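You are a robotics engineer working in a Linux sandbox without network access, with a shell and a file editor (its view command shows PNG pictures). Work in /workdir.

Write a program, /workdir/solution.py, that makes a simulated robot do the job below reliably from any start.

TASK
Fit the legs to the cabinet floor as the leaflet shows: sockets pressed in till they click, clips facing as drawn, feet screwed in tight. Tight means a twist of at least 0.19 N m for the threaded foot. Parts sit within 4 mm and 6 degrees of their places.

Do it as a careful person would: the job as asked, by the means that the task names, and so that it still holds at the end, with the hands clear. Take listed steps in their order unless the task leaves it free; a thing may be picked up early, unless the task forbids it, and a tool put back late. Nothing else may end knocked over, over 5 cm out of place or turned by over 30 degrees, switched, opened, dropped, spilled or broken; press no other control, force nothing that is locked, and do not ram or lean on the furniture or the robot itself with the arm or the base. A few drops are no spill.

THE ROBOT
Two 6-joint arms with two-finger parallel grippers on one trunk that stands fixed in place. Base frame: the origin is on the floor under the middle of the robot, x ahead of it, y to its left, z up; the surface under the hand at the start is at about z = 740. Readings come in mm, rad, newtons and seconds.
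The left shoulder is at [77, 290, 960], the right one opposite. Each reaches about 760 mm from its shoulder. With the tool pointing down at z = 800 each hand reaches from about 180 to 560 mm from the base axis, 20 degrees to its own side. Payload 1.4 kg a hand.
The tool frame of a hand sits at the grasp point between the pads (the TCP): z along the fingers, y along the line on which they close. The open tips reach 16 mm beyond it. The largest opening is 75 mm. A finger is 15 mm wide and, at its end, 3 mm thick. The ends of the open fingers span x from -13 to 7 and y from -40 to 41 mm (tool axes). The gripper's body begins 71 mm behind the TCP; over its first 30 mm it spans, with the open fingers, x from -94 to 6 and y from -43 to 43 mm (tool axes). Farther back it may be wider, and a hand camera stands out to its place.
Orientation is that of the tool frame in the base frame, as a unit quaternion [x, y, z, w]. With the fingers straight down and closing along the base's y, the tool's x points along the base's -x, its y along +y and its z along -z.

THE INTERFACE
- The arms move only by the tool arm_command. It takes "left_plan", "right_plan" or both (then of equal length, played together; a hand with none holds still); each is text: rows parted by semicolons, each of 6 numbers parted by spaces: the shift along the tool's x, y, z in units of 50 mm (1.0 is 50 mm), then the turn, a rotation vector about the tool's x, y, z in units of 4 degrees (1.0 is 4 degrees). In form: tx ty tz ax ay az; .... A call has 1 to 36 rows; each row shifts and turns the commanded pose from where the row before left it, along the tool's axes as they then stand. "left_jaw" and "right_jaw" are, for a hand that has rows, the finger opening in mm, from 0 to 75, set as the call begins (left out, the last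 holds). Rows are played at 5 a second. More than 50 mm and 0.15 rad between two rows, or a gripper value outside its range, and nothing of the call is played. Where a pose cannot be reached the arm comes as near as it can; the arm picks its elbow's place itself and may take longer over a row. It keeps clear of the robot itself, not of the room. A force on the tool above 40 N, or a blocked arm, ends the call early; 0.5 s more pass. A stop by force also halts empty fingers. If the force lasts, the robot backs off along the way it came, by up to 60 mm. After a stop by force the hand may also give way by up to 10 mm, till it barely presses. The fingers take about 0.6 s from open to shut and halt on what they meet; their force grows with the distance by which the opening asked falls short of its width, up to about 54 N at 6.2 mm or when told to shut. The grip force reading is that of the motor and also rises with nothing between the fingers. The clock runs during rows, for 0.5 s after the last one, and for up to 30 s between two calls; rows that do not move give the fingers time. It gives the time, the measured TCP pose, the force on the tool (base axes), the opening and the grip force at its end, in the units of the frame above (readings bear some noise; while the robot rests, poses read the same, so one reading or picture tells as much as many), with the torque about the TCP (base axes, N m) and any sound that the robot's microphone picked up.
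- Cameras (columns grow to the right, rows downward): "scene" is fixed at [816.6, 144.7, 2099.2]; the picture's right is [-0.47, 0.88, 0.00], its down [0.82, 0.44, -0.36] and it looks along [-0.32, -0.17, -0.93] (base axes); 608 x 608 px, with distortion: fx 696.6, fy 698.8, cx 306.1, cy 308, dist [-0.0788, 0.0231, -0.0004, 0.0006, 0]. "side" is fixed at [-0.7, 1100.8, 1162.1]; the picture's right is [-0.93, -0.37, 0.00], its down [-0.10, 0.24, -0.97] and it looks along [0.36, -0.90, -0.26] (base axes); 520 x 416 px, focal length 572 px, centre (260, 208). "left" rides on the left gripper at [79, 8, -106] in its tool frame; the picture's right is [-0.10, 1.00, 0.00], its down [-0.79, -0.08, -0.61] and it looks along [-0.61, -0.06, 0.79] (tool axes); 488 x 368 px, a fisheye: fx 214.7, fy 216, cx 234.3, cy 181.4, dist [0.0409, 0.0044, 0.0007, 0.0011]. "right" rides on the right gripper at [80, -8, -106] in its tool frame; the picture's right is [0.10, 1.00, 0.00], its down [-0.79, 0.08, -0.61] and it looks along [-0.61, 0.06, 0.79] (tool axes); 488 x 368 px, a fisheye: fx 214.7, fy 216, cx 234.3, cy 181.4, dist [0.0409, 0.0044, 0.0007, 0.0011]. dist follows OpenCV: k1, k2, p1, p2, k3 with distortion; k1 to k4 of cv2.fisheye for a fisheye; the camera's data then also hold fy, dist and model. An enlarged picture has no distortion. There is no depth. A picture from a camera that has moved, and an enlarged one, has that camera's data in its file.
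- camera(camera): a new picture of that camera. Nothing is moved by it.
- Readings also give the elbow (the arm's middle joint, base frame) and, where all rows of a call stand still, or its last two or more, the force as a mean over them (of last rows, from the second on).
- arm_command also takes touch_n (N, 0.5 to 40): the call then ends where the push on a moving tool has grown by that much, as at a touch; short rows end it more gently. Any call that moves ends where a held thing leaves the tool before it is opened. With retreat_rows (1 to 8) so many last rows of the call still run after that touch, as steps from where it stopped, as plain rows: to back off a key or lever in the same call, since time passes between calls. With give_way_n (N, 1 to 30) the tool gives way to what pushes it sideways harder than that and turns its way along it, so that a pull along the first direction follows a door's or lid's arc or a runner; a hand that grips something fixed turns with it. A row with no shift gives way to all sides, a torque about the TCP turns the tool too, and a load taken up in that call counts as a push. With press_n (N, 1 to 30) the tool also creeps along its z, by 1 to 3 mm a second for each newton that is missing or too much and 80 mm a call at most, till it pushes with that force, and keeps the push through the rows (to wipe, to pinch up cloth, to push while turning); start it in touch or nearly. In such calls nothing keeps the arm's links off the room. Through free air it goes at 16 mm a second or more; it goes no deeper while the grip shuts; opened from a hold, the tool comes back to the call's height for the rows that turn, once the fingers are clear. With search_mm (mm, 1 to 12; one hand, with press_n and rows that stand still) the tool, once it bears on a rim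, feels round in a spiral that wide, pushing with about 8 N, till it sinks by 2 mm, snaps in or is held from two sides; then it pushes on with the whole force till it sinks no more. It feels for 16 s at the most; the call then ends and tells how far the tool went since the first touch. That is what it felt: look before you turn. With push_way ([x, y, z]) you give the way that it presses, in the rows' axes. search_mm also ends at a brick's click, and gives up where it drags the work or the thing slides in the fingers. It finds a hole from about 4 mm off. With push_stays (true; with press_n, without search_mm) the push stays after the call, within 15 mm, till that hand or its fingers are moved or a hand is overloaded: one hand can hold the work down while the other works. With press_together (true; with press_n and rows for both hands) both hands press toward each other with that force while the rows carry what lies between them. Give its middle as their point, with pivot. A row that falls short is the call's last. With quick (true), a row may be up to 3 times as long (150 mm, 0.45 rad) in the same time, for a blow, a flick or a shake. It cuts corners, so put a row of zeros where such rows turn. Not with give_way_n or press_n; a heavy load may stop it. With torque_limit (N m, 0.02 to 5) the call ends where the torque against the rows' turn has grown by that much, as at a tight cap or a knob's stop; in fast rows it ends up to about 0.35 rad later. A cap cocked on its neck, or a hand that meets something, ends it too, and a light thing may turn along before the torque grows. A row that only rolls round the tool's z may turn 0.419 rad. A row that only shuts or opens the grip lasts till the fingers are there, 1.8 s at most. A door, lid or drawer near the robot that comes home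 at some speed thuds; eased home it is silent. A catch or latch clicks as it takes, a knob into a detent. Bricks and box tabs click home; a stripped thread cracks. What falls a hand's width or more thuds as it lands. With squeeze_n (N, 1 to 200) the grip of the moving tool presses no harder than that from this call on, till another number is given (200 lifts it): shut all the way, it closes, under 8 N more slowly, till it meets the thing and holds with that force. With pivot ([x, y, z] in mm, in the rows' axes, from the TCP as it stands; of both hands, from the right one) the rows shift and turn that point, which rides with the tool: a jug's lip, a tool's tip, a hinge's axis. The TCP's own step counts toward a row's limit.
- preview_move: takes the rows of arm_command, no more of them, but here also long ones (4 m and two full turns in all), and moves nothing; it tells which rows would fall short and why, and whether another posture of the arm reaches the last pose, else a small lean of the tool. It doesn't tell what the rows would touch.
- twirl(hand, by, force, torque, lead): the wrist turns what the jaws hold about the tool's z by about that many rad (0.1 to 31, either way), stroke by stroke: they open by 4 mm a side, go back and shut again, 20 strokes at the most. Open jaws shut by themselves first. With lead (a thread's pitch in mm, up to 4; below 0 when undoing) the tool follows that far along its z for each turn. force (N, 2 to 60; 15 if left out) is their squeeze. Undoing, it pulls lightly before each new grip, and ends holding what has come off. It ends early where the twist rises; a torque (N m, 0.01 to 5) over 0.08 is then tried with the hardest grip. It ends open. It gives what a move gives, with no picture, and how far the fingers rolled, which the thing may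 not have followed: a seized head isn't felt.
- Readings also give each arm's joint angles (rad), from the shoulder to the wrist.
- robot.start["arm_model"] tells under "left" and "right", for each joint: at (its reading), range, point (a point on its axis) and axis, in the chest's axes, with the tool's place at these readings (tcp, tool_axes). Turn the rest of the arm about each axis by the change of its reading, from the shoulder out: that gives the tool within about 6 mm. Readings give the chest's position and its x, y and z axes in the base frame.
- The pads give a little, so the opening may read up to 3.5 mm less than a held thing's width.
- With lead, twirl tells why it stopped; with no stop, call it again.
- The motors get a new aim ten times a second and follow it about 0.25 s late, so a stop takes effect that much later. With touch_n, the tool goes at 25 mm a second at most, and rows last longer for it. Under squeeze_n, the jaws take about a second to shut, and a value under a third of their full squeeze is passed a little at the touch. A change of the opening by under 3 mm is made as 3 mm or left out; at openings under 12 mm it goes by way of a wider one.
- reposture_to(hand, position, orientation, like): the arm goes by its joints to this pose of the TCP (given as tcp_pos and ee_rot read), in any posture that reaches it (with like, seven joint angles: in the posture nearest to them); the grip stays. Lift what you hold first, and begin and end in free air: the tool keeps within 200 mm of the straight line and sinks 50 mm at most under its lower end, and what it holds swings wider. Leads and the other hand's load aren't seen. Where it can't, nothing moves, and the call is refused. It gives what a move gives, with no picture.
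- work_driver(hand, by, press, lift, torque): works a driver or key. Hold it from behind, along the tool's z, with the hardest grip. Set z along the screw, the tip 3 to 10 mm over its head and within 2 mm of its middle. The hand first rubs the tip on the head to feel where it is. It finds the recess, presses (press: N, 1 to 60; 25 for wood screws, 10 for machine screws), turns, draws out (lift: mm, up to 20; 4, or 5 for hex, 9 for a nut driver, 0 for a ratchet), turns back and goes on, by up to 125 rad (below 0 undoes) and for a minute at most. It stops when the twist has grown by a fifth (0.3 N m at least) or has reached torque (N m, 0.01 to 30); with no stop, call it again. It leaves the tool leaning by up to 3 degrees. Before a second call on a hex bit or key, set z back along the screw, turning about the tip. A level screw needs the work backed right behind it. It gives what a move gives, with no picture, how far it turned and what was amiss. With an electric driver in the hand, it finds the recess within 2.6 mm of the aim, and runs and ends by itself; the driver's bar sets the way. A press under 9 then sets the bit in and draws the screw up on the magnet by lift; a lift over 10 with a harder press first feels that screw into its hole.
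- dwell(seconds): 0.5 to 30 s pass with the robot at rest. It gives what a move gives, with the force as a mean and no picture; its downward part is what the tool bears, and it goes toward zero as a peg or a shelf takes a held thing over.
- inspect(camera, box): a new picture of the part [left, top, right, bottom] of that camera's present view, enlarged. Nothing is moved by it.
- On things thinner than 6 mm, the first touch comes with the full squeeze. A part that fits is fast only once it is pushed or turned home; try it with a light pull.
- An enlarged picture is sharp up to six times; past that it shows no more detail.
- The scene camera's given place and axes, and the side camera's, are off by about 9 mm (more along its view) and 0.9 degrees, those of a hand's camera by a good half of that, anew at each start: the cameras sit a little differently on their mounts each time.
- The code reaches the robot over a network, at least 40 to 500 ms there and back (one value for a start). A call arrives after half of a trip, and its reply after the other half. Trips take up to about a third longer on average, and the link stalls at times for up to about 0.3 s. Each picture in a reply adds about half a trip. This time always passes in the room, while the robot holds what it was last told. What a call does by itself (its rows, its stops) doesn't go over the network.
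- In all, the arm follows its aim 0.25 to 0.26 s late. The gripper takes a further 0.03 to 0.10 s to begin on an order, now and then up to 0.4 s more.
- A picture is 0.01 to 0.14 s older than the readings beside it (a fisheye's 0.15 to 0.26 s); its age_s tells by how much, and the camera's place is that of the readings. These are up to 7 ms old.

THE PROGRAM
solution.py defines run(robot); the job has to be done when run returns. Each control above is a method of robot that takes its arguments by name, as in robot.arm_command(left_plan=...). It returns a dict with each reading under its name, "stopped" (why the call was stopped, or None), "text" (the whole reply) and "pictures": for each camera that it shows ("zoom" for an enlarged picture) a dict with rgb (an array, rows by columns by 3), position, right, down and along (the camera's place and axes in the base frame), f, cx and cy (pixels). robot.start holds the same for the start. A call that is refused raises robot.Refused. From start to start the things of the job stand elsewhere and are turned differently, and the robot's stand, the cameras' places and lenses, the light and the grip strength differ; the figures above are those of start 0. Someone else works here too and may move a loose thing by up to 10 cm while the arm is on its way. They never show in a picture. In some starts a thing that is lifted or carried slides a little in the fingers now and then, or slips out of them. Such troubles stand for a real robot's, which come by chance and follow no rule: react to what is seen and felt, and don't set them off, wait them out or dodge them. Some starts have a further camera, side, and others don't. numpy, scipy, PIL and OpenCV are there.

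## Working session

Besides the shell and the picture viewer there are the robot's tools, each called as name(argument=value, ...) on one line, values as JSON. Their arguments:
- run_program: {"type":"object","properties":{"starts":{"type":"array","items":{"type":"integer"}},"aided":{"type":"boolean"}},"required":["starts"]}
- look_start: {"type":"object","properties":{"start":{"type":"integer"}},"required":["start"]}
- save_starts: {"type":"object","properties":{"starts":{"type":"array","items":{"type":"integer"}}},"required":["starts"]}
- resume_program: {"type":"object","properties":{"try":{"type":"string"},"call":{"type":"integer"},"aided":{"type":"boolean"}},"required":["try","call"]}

Start 0 reads:
clock: 0.0
left_tcp_pos: [305.4, 129.4, 971.3]
left_ee_rot: [0.006, 1.0, -0.005, 0.0]
left_wrist_force: [-0.5, 0.2, -0.3]
left_torque: [0.0, 0.0, -0.01]
left_gripper_width: 74.9
left_grip_force: 0.1
left_joint angles: [0.529, 0.241, 0.0, 1.59, 1.307, 1.56, 0.517]
left_elbow: [132.0, 257.9, 1216.0]
right_tcp_pos: [260.6, -465.9, 1022.0]
right_ee_rot: [0.005, 1.0, -0.008, -0.002]
right_wrist_force: [0.2, 0.2, 0.4]
right_torque: [-0.02, -0.03, -0.03]
right_gripper_width: 74.9
right_grip_force: 0.0
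right_joint angles: [-0.588, 0.096, 0.0, 1.557, 1.482, 1.585, -0.579]
right_elbow: [98.2, -325.1, 1222.9]
chest position: [0.0, -0.1, 960.0]
chest axes: [[1.0, -0.0002, 0.0], [0.0002, 1.0, 0.0], [0.0, 0.0, 1.0]]
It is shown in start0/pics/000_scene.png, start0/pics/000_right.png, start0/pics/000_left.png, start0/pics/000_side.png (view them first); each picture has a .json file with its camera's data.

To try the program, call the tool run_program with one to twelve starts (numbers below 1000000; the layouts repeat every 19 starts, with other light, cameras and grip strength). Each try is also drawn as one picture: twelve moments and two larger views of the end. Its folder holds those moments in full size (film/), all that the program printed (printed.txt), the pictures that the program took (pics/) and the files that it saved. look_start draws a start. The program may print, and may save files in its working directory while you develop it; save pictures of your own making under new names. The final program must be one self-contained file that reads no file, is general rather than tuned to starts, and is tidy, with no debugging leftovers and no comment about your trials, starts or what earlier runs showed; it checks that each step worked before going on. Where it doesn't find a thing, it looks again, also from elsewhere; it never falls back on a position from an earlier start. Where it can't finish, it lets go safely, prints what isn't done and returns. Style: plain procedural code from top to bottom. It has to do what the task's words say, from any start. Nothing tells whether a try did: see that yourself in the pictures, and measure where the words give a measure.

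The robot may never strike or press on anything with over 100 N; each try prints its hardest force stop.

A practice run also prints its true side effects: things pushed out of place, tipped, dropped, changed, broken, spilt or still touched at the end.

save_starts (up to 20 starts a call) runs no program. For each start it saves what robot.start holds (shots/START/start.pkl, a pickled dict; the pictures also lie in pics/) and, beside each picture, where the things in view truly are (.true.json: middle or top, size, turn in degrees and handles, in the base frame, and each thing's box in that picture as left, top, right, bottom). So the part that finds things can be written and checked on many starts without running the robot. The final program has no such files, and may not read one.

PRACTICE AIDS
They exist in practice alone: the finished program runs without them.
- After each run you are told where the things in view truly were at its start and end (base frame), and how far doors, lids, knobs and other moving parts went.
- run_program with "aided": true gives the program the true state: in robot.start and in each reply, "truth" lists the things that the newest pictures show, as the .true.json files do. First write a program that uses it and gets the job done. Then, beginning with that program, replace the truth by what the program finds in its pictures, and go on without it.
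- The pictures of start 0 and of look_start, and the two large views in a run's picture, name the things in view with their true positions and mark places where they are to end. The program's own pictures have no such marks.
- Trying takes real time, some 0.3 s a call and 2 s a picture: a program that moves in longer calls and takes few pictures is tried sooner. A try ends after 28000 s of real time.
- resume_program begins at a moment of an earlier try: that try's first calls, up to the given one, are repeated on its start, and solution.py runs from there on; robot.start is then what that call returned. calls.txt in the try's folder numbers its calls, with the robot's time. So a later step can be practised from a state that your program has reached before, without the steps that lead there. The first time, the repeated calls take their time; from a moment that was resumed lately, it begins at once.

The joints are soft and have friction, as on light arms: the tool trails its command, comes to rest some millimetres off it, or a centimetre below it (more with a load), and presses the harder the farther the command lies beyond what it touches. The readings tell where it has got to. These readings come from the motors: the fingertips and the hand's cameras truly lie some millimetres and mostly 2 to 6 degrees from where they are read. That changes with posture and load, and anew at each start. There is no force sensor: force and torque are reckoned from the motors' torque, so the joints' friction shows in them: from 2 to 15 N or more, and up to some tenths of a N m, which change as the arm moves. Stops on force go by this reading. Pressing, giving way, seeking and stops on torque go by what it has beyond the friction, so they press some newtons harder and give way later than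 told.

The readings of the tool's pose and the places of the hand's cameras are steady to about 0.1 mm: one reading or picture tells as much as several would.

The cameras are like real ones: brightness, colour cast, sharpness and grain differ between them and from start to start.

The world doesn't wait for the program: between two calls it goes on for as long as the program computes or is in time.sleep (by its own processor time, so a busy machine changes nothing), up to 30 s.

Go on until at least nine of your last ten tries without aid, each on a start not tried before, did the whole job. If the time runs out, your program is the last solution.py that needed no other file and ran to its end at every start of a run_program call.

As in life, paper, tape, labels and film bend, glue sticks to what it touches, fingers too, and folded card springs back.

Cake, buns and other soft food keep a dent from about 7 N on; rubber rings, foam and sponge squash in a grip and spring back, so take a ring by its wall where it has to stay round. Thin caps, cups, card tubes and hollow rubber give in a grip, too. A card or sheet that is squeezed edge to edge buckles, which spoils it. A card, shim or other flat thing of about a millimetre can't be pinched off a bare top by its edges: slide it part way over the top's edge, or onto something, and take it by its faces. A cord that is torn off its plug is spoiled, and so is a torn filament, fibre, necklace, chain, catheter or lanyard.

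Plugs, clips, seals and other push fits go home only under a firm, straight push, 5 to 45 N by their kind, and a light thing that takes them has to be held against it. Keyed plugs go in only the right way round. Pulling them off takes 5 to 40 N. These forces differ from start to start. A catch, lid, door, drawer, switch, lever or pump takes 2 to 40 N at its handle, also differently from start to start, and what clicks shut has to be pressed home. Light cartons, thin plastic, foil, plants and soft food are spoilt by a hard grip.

```bash
cd /workdir && ls -laR . | head -50 && cat start0/pics/*.json; nproc; python3 -c "import cv2, scipy, numpy; print(cv2.__version__, scipy.__version__, numpy.__version__)"
```

```text
.:
total 16
drwxr-xr-x  4 agent agent 4096 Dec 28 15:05 .
drwxr-xr-x 22 root  root  4096 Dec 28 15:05 ..
drwxr-xr-x  2 agent agent 4096 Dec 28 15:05 pics
drwxr-xr-x  3 agent agent 4096 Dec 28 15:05 start0

./pics:
total 8
drwxr-xr-x 2 agent agent 4096 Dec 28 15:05 .
drwxr-xr-x 4 agent agent 4096 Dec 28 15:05 ..

./start0:
total 12
drwxr-xr-x 3 agent agent 4096 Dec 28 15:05 .
drwxr-xr-x 4 agent agent 4096 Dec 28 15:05 ..
drwxr-xr-x 2 agent agent 4096 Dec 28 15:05 pics

./start0/pics:
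total 1532
drwxr-xr-x 2 agent agent   4096 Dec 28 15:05 .
drwxr-xr-x 3 agent agent   4096 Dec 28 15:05 ..
-rw-r--r-- 1 agent agent    272 Jan  1  1970 000_left.json
-rw-r--r-- 1 agent agent 306874 Jan  1  1970 000_left.png
-rw-r--r-- 1 agent agent    272 Jan  1  1970 000_right.json
-rw-r--r-- 1 agent agent 251414 Jan  1  1970 000_right.png
-rw-r--r-- 1 agent agent    275 Jan  1  1970 000_scene.json
-rw-r--r-- 1 agent agent 605403 Jan  1  1970 000_scene.png
-rw-r--r-- 1 agent agent    196 Jan  1  1970 000_side.json
-rw-r--r-- 1 agent agent 376395 Jan  1  1970 000_side.png
{"position": [226.1, 139.9, 1076.8], "right": [0.1094, 0.994, -0.0117], "down": [0.7858, -0.0792, 0.6135], "along": [0.6088, -0.0763, -0.7897], "f": 214.7, "cx": 234.3, "cy": 181.4, "fy": 216.0, "dist": [0.0409, 0.0044, 0.0007, 0.0011], "model": "fisheye", "age_s": 0.203}{"position": [181.6, -470.7, 1129.2], "right": [-0.0872, 0.996, -0.0158], "down": [0.7891, 0.0787, 0.6093], "along": [0.6082, 0.0407, -0.7927], "f": 214.7, "cx": 234.3, "cy": 181.4, "fy": 216.0, "dist": [0.0409, 0.0044, 0.0007, 0.0011], "model": "fisheye", "age_s": 0.242}{"position": [816.6, 144.7, 2099.2], "right": [-0.4734, 0.8808, 0.0], "down": [0.8209, 0.4412, -0.3627], "along": [-0.3195, -0.1717, -0.9319], "f": 696.6, "cx": 306.1, "cy": 308.0, "fy": 698.8, "dist": [-0.0788, 0.0231, -0.0004, 0.0006, 0], "model": "radial", "age_s": 0.076}{"position": [-0.7, 1100.8, 1162.1], "right": [-0.9284, -0.3716, 0.0], "down": [-0.0962, 0.2403, -0.9659], "along": [0.359, -0.8967, -0.2589], "f": 571.5, "cx": 260.0, "cy": 208.0, "age_s": 0.079}2
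4.12.0 1.16.1 2.3.5
```

View /workdir/start0/pics/000_scene.png

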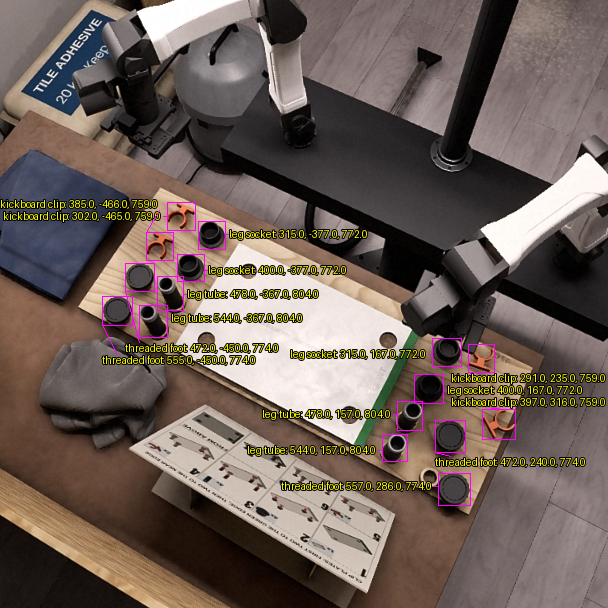

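View /workdir/start0/pics/000_right.png

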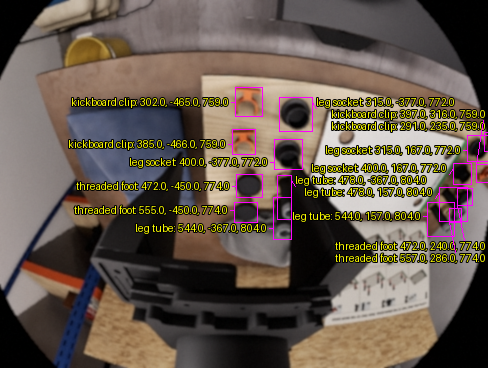

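View /workdir/start0/pics/000_left.png

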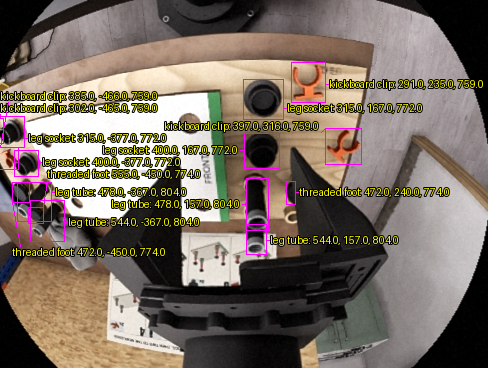

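View /workdir/start0/pics/000_side.png

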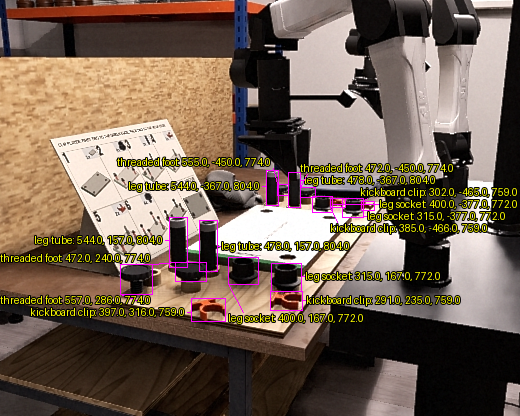

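save_starts(starts=[0,1,2,3,4,5,6,7,8,9,10,11,12,13,14,15,16,17,18])

```text
shots/0: start.pkl, pics/000_scene.true.json, pics/000_right.true.json, pics/000_left.true.json, pics/000_side.true.json
shots/1: start.pkl, pics/000_scene.true.json, pics/000_right.true.json, pics/000_left.true.json, pics/000_side.true.json
shots/2: start.pkl, pics/000_scene.true.json, pics/000_right.true.json, pics/000_left.true.json, pics/000_side.true.json
shots/3: start.pkl, pics/000_scene.true.json, pics/000_right.true.json, pics/000_left.true.json, pics/000_side.true.json
shots/4: start.pkl, pics/000_scene.true.json, pics/000_right.true.json, pics/000_left.true.json, pics/000_side.true.json
shots/5: start.pkl, pics/000_scene.true.json, pics/000_right.true.json, pics/000_left.true.json, pics/000_side.true.json
shots/6: start.pkl, pics/000_scene.true.json, pics/000_right.true.json, pics/000_left.true.json, pics/000_side.true.json
shots/7: start.pkl, pics/000_scene.true.json, pics/000_right.true.json, pics/000_left.true.json, pics/000_side.true.json
shots/8: start.pkl, pics/000_scene.true.json, pics/000_right.true.json, pics/000_left.true.json, pics/000_side.true.json
shots/9: start.pkl, pics/000_scene.true.json, pics/000_right.true.json, pics/000_left.true.json, pics/000_side.true.json
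shots/10: start.pkl, pics/000_scene.true.json, pics/000_right.true.json, pics/000_left.true.json, pics/000_side.true.json
shots/11: start.pkl, pics/000_scene.true.json, pics/000_right.true.json, pics/000_left.true.json, pics/000_side.true.json
shots/12: start.pkl, pics/000_scene.true.json, pics/000_right.true.json, pics/000_left.true.json, pics/000_side.true.json
shots/13: start.pkl, pics/000_scene.true.json, pics/000_right.true.json, pics/000_left.true.json, pics/000_side.true.json
shots/14: start.pkl, pics/000_scene.true.json, pics/000_right.true.json, pics/000_left.true.json, pics/000_side.true.json
shots/15: start.pkl, pics/000_scene.true.json, pics/000_right.true.json, pics/000_left.true.json, pics/000_side.true.json
shots/16: start.pkl, pics/000_scene.true.json, pics/000_right.true.json, pics/000_left.true.json, pics/000_side.true.json
shots/17: start.pkl, pics/000_scene.true.json, pics/000_right.true.json, pics/000_left.true.json, pics/000_side.true.json
shots/18: start.pkl, pics/000_scene.true.json, pics/000_right.true.json, pics/000_left.true.json, pics/000_side.true.json
```

```bash
cd /workdir && ls -R shots | head -40; cat shots/0/pics/*scene.true.json
```

```text
shots:
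0
1
10
11
12
13
14
15
16
17
18
2
3
4
5
6
7
8
9

shots/0:
pics
start.pkl

shots/0/pics:
000_left.json
000_left.png
000_left.true.json
000_right.json
000_right.png
000_right.true.json
000_scene.json
000_scene.png
000_scene.true.json
000_side.json
000_side.png
000_side.true.json

shots/1:
{"time_s": 0.0, "things": [{"name": "leg tube", "centre": [478.0, 157.0, 804.0], "size": [32.0, 32.0, 105.0], "yaw": -90.0, "tilt": 0, "foot_top_z": [752.0, 857.0], "box": [397, 401, 422, 430]}, {"name": "leg tube", "centre": [478.0, -367.0, 804.0], "size": [32.0, 32.0, 105.0], "yaw": -90.0, "tilt": 0, "foot_top_z": [752.0, 857.0], "box": [157, 276, 183, 310]}, {"name": "leg tube", "centre": [544.0, 157.0, 804.0], "size": [32.0, 32.0, 105.0], "yaw": -90.0, "tilt": 0, "foot_top_z": [752.0, 857.0], "box": [382, 434, 407, 461]}, {"name": "leg tube", "centre": [544.0, -367.0, 804.0], "size": [32.0, 32.0, 105.0], "yaw": -90.0, "tilt": 0, "foot_top_z": [752.0, 857.0], "box": [139, 305, 167, 337]}, {"name": "kickboard clip", "centre": [291.0, 235.0, 759.0], "size": [44.0, 46.0, 14.0], "yaw": 98.0, "tilt": 0, "foot_top_z": [752.0, 766.0], "box": [468, 344, 494, 372]}, {"name": "kickboard clip", "centre": [302.0, -465.0, 759.0], "size": [44.0, 46.0, 14.0], "yaw": -92.0, "tilt": 0, "foot_top_z": [752.0, 766.0], "box": [167, 202, 195, 230]}, {"name": "kickboard clip", "centre": [397.0, 316.0, 759.0], "size": [44.0, 46.0, 14.0], "yaw": 53.0, "tilt": 0, "foot_top_z": [752.0, 766.0], "box": [482, 409, 515, 439]}, {"name": "kickboard clip", "centre": [385.0, -466.0, 759.0], "size": [44.0, 46.0, 14.0], "yaw": -84.0, "tilt": 0, "foot_top_z": [752.0, 766.0], "box": [146, 232, 173, 260]}, {"name": "leg socket", "centre": [315.0, 167.0, 772.0], "size": [56.0, 56.0, 41.0], "yaw": -90.0, "tilt": 0, "foot_top_z":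 [752.0, 793.0], "box": [432, 338, 461, 366]}, {"name": "threaded foot", "centre": [472.0, 240.0, 774.0], "size": [56.0, 56.0, 44.0], "yaw": -90.0, "tilt": 0, "foot_top_z": [752.0, 796.0], "box": [435, 420, 465, 452]}, {"name": "leg socket", "centre": [315.0, -377.0, 772.0], "size": [56.0, 56.0, 41.0], "yaw": -90.0, "tilt": 0, "foot_top_z": [752.0, 793.0], "box": [198, 221, 225, 249]}, {"name": "threaded foot", "centre": [472.0, -450.0, 774.0], "size": [56.0, 56.0, 44.0], "yaw": -90.0, "tilt": 0, "foot_top_z": [752.0, 796.0], "box": [125, 263, 154, 291]}, {"name": "leg socket", "centre": [400.0, 167.0, 772.0], "size": [56.0, 56.0, 41.0], "yaw": -90.0, "tilt": 0, "foot_top_z": [752.0, 793.0], "box": [414, 374, 443, 403]}, {"name": "threaded foot", "centre": [557.0, 286.0, 774.0], "size": [56.0, 56.0, 44.0], "yaw": -153.0, "tilt": 0, "foot_top_z": [752.0, 796.0], "box": [438, 473, 470, 505]}, {"name": "leg socket", "centre": [400.0, -377.0, 772.0], "size": [56.0, 56.0, 41.0], "yaw": -90.0, "tilt": 0, "foot_top_z": [752.0, 793.0], "box": [177, 254, 204, 281]}, {"name": "threaded foot", "centre": [555.0, -450.0, 774.0], "size": [56.0, 56.0, 44.0], "yaw": -90.0, "tilt": 0, "foot_top_z": [752.0, 796.0], "box": [102, 296, 132, 325]}]}
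```

```bash
cd /workdir && python3 -c "
import pickle,json,numpy as np,cv2
s=pickle.load(open('shots/0/start.pkl','rb'))
for k,v in s.items():
    if k!='pictures': print(k,v)
for k,v in s['pictures'].items(): print(k,{a:(b if a!='rgb' else b.shape) for a,b in v.items()})
ims=[]
for i in range(19):
    s=pickle.load(open(f'shots/{i}/start.pkl','rb'))
    print(i,list(s['pictures']),s['left_tcp_pos'],s['right_tcp_pos'],s['chest position'] if 'chest position' in s else '', s['pictures']['scene']['position'], s['pictures']['scene']['rgb'].shape, s['pictures']['left']['rgb'].shape)
    im=cv2.resize(s['pictures']['scene']['rgb'][:,:,::-1],(608,608)).copy()
    cv2.putText(im,str(i),(10,30),0,1,(0,255,255),2)
    ims.append(im)
ims.append(ims[0]*0)
import os; os.makedirs('v',exist_ok=True)
for j in range(0,19,6):
    a=(ims[j:j+6]+[ims[-1]]*6)[:6]
    cv2.imwrite(f'v/scenes{j//6}.png',np.vstack([np.hstack(a[:3]),np.hstack(a[3:])]))
"

```

```text
stopped None
text clock: 0.0
left_tcp_pos: [305.4, 129.4, 971.3]
left_ee_rot: [0.006, 1.0, -0.005, 0.0]
left_wrist_force: [-0.5, 0.2, -0.3]
left_torque: [0.0, 0.0, -0.01]
left_gripper_width: 74.9
left_grip_force: 0.1
left_joint angles: [0.529, 0.241, 0.0, 1.59, 1.307, 1.56, 0.517]
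left_elbow: [132.0, 257.9, 1216.0]
right_tcp_pos: [260.6, -465.9, 1022.0]
right_ee_rot: [0.005, 1.0, -0.008, -0.002]
right_wrist_force: [0.2, 0.2, 0.4]
right_torque: [-0.02, -0.03, -0.03]
right_gripper_width: 74.9
right_grip_force: 0.0
right_joint angles: [-0.588, 0.096, 0.0, 1.557, 1.482, 1.585, -0.579]
right_elbow: [98.2, -325.1, 1222.9]
chest position: [0.0, -0.1, 960.0]
chest axes: [[1.0, -0.0002, 0.0], [0.0002, 1.0, 0.0], [0.0, 0.0, 1.0]]
clock 0.0
left_tcp_pos [305.4, 129.4, 971.3]
left_ee_rot [0.006, 1.0, -0.005, 0.0]
left_wrist_force [-0.5, 0.2, -0.3]
left_torque [0.0, 0.0, -0.01]
left_gripper_width 74.9
left_grip_force 0.1
left_joint angles [0.529, 0.241, 0.0, 1.59, 1.307, 1.56, 0.517]
left_elbow [132.0, 257.9, 1216.0]
right_tcp_pos [260.6, -465.9, 1022.0]
right_ee_rot [0.005, 1.0, -0.008, -0.002]
right_wrist_force [0.2, 0.2, 0.4]
right_torque [-0.02, -0.03, -0.03]
right_gripper_width 74.9
right_grip_force 0.0
right_joint angles [-0.588, 0.096, 0.0, 1.557, 1.482, 1.585, -0.579]
right_elbow [98.2, -325.1, 1222.9]
chest position [0.0, -0.1, 960.0]
chest axes [[1.0, -0.0002, 0.0], [0.0002, 1.0, 0.0], [0.0, 0.0, 1.0]]
arm_model {'left': {'at': [0.52849, 0.24033, 0.00017, 1.58965, 1.30673, 1.56067, 0.51714], 'range': [[-2.58309, 3.01942], [-1.53589, 2.05949], [0.0, 0.0], [0.03491, 3.05433], [-1.53589, 1.53589], [0.03491, 3.10669], [-2.05949, 2.05949]], 'point': [[60.0, 300.0, -40.9], [77.3, 289.9, 0.0], [77.3, 289.9, 0.0], [131.5, 258.2, 256.4], [349.3, 131.0, 251.6], [383.8, 111.0, 177.8], [349.6, 130.5, 142.3]], 'axis': [[0.0, 0.0, -1.0], [0.5042, 0.8636, 0.0], [0.0, 0.0, 0.0], [0.5042, 0.8636, 0.0], [0.5042, 0.8636, 0.0], [0.8636, -0.5042, 0.0049], [0.0009, 0.0112, 0.9999]], 'slides': [False, False, False, False, False, False, False], 'tcp': [305.5, 129.5, 11.4],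 'tool_axes': [[-0.9999, 0.0114, 0.0007], [0.0114, 0.9999, -0.0112], [-0.0009, -0.0112, -0.9999]]}, 'right': {'at': [-0.58818, 0.09617, 0.0, 1.55753, 1.48248, 1.58546, -0.57858], 'range': [[-2.58309, 3.01942], [-1.53589, 2.05949], [0.0, 0.0], [0.03491, 3.05433], [-1.53589, 1.53589], [0.03491, 3.10669], [-2.05949, 2.05949]], 'point': [[60.0, -300.0, -40.9], [76.7, -311.1, 0.0], [76.7, -311.1, 0.0], [97.7, -325.1, 262.8], [305.0, -463.4, 302.3], [338.2, -485.5, 228.5], [305.2, -464.2, 193.0]], 'axis': [[0.0, 0.0, 1.0], [0.5549, 0.8319, 0.0], [0.0, 0.0, 0.0], [0.5549, 0.8319, 0.0], [0.5549, 0.8319, 0.0], [-0.8319, 0.5549, -0.0054], [-0.0036, -0.0152, -0.9999]], 'slides': [False, False, False, False, False, False, False], 'tcp': [260.7, -465.7, 62.1], 'tool_axes': [[-0.9999, 0.0096, 0.0035], [0.0096, 0.9998, -0.0152], [-0.0036, -0.0152, -0.9999]]}}
scene {'position': array([ 816.6,  144.7, 2099.2]), 'right': array([-0.4734,  0.8808,  0.    ]), 'down': array([ 0.8209,  0.4412, -0.3627]), 'along': array([-0.3195, -0.1717, -0.9319]), 'f': 696.6, 'cx': 306.1, 'cy': 308.0, 'fy': 698.8, 'dist': array([-0.0788,  0.0231, -0.0004,  0.0006,  0.    ]), 'model': 'radial', 'age_s': 0.076, 'rgb': (608, 608, 3)}
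right {'position': array([ 181.6, -470.7, 1129.2]), 'right': array([-0.0872,  0.996 , -0.0158]), 'down': array([0.7891, 0.0787, 0.6093]), 'along': array([ 0.6082,  0.0407, -0.7927]), 'f': 214.7, 'cx': 234.3, 'cy': 181.4, 'fy': 216.0, 'dist': array([0.0409, 0.0044, 0.0007, 0.0011]), 'model': 'fisheye', 'age_s': 0.242, 'rgb': (368, 488, 3)}
left {'position': array([ 226.1,  139.9, 1076.8]), 'right': array([ 0.1094,  0.994 , -0.0117]), 'down': array([ 0.7858, -0.0792,  0.6135]), 'along': array([ 0.6088, -0.0763, -0.7897]), 'f': 214.7, 'cx': 234.3, 'cy': 181.4, 'fy': 216.0, 'dist': array([0.0409, 0.0044, 0.0007, 0.0011]), 'model': 'fisheye', 'age_s': 0.203, 'rgb': (368, 488, 3)}
side {'position': array([-7.0000e-01,  1.1008e+03,  1.1621e+03]), 'right': array([-0.9284, -0.3716,  0.    ]), 'down': array([-0.0962,  0.2403, -0.9659]), 'along': array([ 0.359 , -0.8967, -0.2589]), 'f': 571.5, 'cx': 260.0, 'cy': 208.0, 'age_s': 0.079, 'rgb': (416, 520, 3)}
0 ['scene', 'right', 'left', 'side'] [305.4, 129.4, 971.3] [260.6, -465.9, 1022.0] [0.0, -0.1, 960.0] [ 816.6  144.7 2099.2] (608, 608, 3) (368, 488, 3)
1 ['scene', 'right', 'left', 'side'] [307.1, 132.2, 971.0] [296.3, -148.0, 1025.2] [-0.0, 0.1, 959.9] [ 600.4  184.  2133.4] (608, 608, 3) (368, 488, 3)
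2 ['scene', 'right', 'left', 'side'] [258.2, 90.6, 1011.5] [250.9, -476.7, 969.0] [0.1, -0.0, 960.1] [ 394.9  248.1 2161.2] (608, 608, 3) (368, 488, 3)
3 ['scene', 'right', 'left', 'side'] [302.0, 138.0, 971.3] [297.2, -151.7, 970.6] [0.1, 0.0, 960.0] [  85.  -227.5 1804. ] (608, 608, 3) (368, 488, 3)
4 ['scene', 'right', 'left', 'side'] [192.4, 526.0, 969.8] [304.7, -380.7, 969.4] [-0.1, 0.1, 959.9] [ 159.6   -5.7 1842.2] (608, 608, 3) (368, 488, 3)
5 ['scene', 'right', 'left', 'side'] [309.0, 126.2, 971.6] [245.1, -482.4, 965.7] [0.0, -0.1, 960.0] [ 789.7 -145.7 2117.9] (608, 608, 3) (368, 488, 3)
6 ['scene', 'right', 'left', 'side'] [296.0, 154.1, 970.9] [266.2, -458.1, 997.6] [-0.0, 0.0, 959.9] [ 733.6  -14.3 1774.2] (608, 608, 3) (368, 488, 3)
7 ['scene', 'right', 'left', 'side'] [284.6, 176.0, 1007.2] [283.5, -427.4, 968.9] [-0.0, 0.1, 960.0] [ 518.   263.4 1847.9] (608, 608, 3) (368, 488, 3)
8 ['scene', 'right', 'left', 'side'] [308.2, 128.5, 970.9] [255.9, -467.3, 993.8] [0.1, 0.0, 960.0] [ 624.8  268.3 2108.8] (608, 608, 3) (368, 488, 3)
9 ['scene', 'right', 'left', 'side'] [328.7, 220.8, 970.5] [273.2, -440.6, 967.1] [0.1, -0.1, 959.9] [ 661.4    5.9 1811.8] (608, 608, 3) (368, 488, 3)
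10 ['scene', 'right', 'left', 'side'] [313.1, 108.9, 971.3] [304.8, -136.6, 971.3] [0.0, -0.1, 960.0] [ 766.6   50.5 2138.8] (608, 608, 3) (368, 488, 3)
11 ['scene', 'right', 'left', 'side'] [194.1, 518.3, 968.4] [303.7, -384.7, 969.0] [-0.1, -0.1, 960.1] [ 198.3  -64.7 1838.7] (608, 608, 3) (368, 488, 3)
12 ['scene', 'right', 'left', 'side'] [273.6, 191.3, 1023.3] [279.9, -436.7, 968.2] [-0.0, -0.1, 960.0] [ 630.6  121.6 1822.1] (608, 608, 3) (368, 488, 3)
13 ['scene', 'right', 'left', 'side'] [259.7, 463.9, 967.5] [264.5, -459.9, 969.3] [0.0, 0.2, 960.1] [ 195.1  206.2 1831. ] (608, 608, 3) (368, 488, 3)
14 ['scene', 'right', 'left', 'side'] [338.7, 204.8, 970.7] [272.1, -446.8, 969.9] [0.0, 0.0, 959.9] [  13.6  -56.6 1800.1] (608, 608, 3) (368, 488, 3)
15 ['scene', 'right', 'left', 'side'] [281.9, 179.5, 1003.5] [314.4, -110.0, 971.2] [-0.0, -0.1, 959.9] [ 735.1  121.3 2099.1] (608, 608, 3) (368, 488, 3)
16 ['scene', 'right', 'left', 'side'] [214.3, 513.5, 968.7] [296.4, -400.9, 967.9] [-0.1, -0.0, 960.0] [ 198.5  230.5 1835.1] (608, 608, 3) (368, 488, 3)
17 ['scene', 'right', 'left', 'side'] [295.9, 154.0, 1011.5] [277.8, -438.8, 1016.7] [-0.2, -0.0, 959.9] [ 664.3  238.6 2142.9] (608, 608, 3) (368, 488, 3)
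18 ['scene', 'right', 'left', 'side'] [330.6, 290.2, 971.1] [300.4, -394.3, 968.8] [0.1, -0.1, 960.1] [  63.1  -36.7 1813.5] (608, 608, 3) (368, 488, 3)
```

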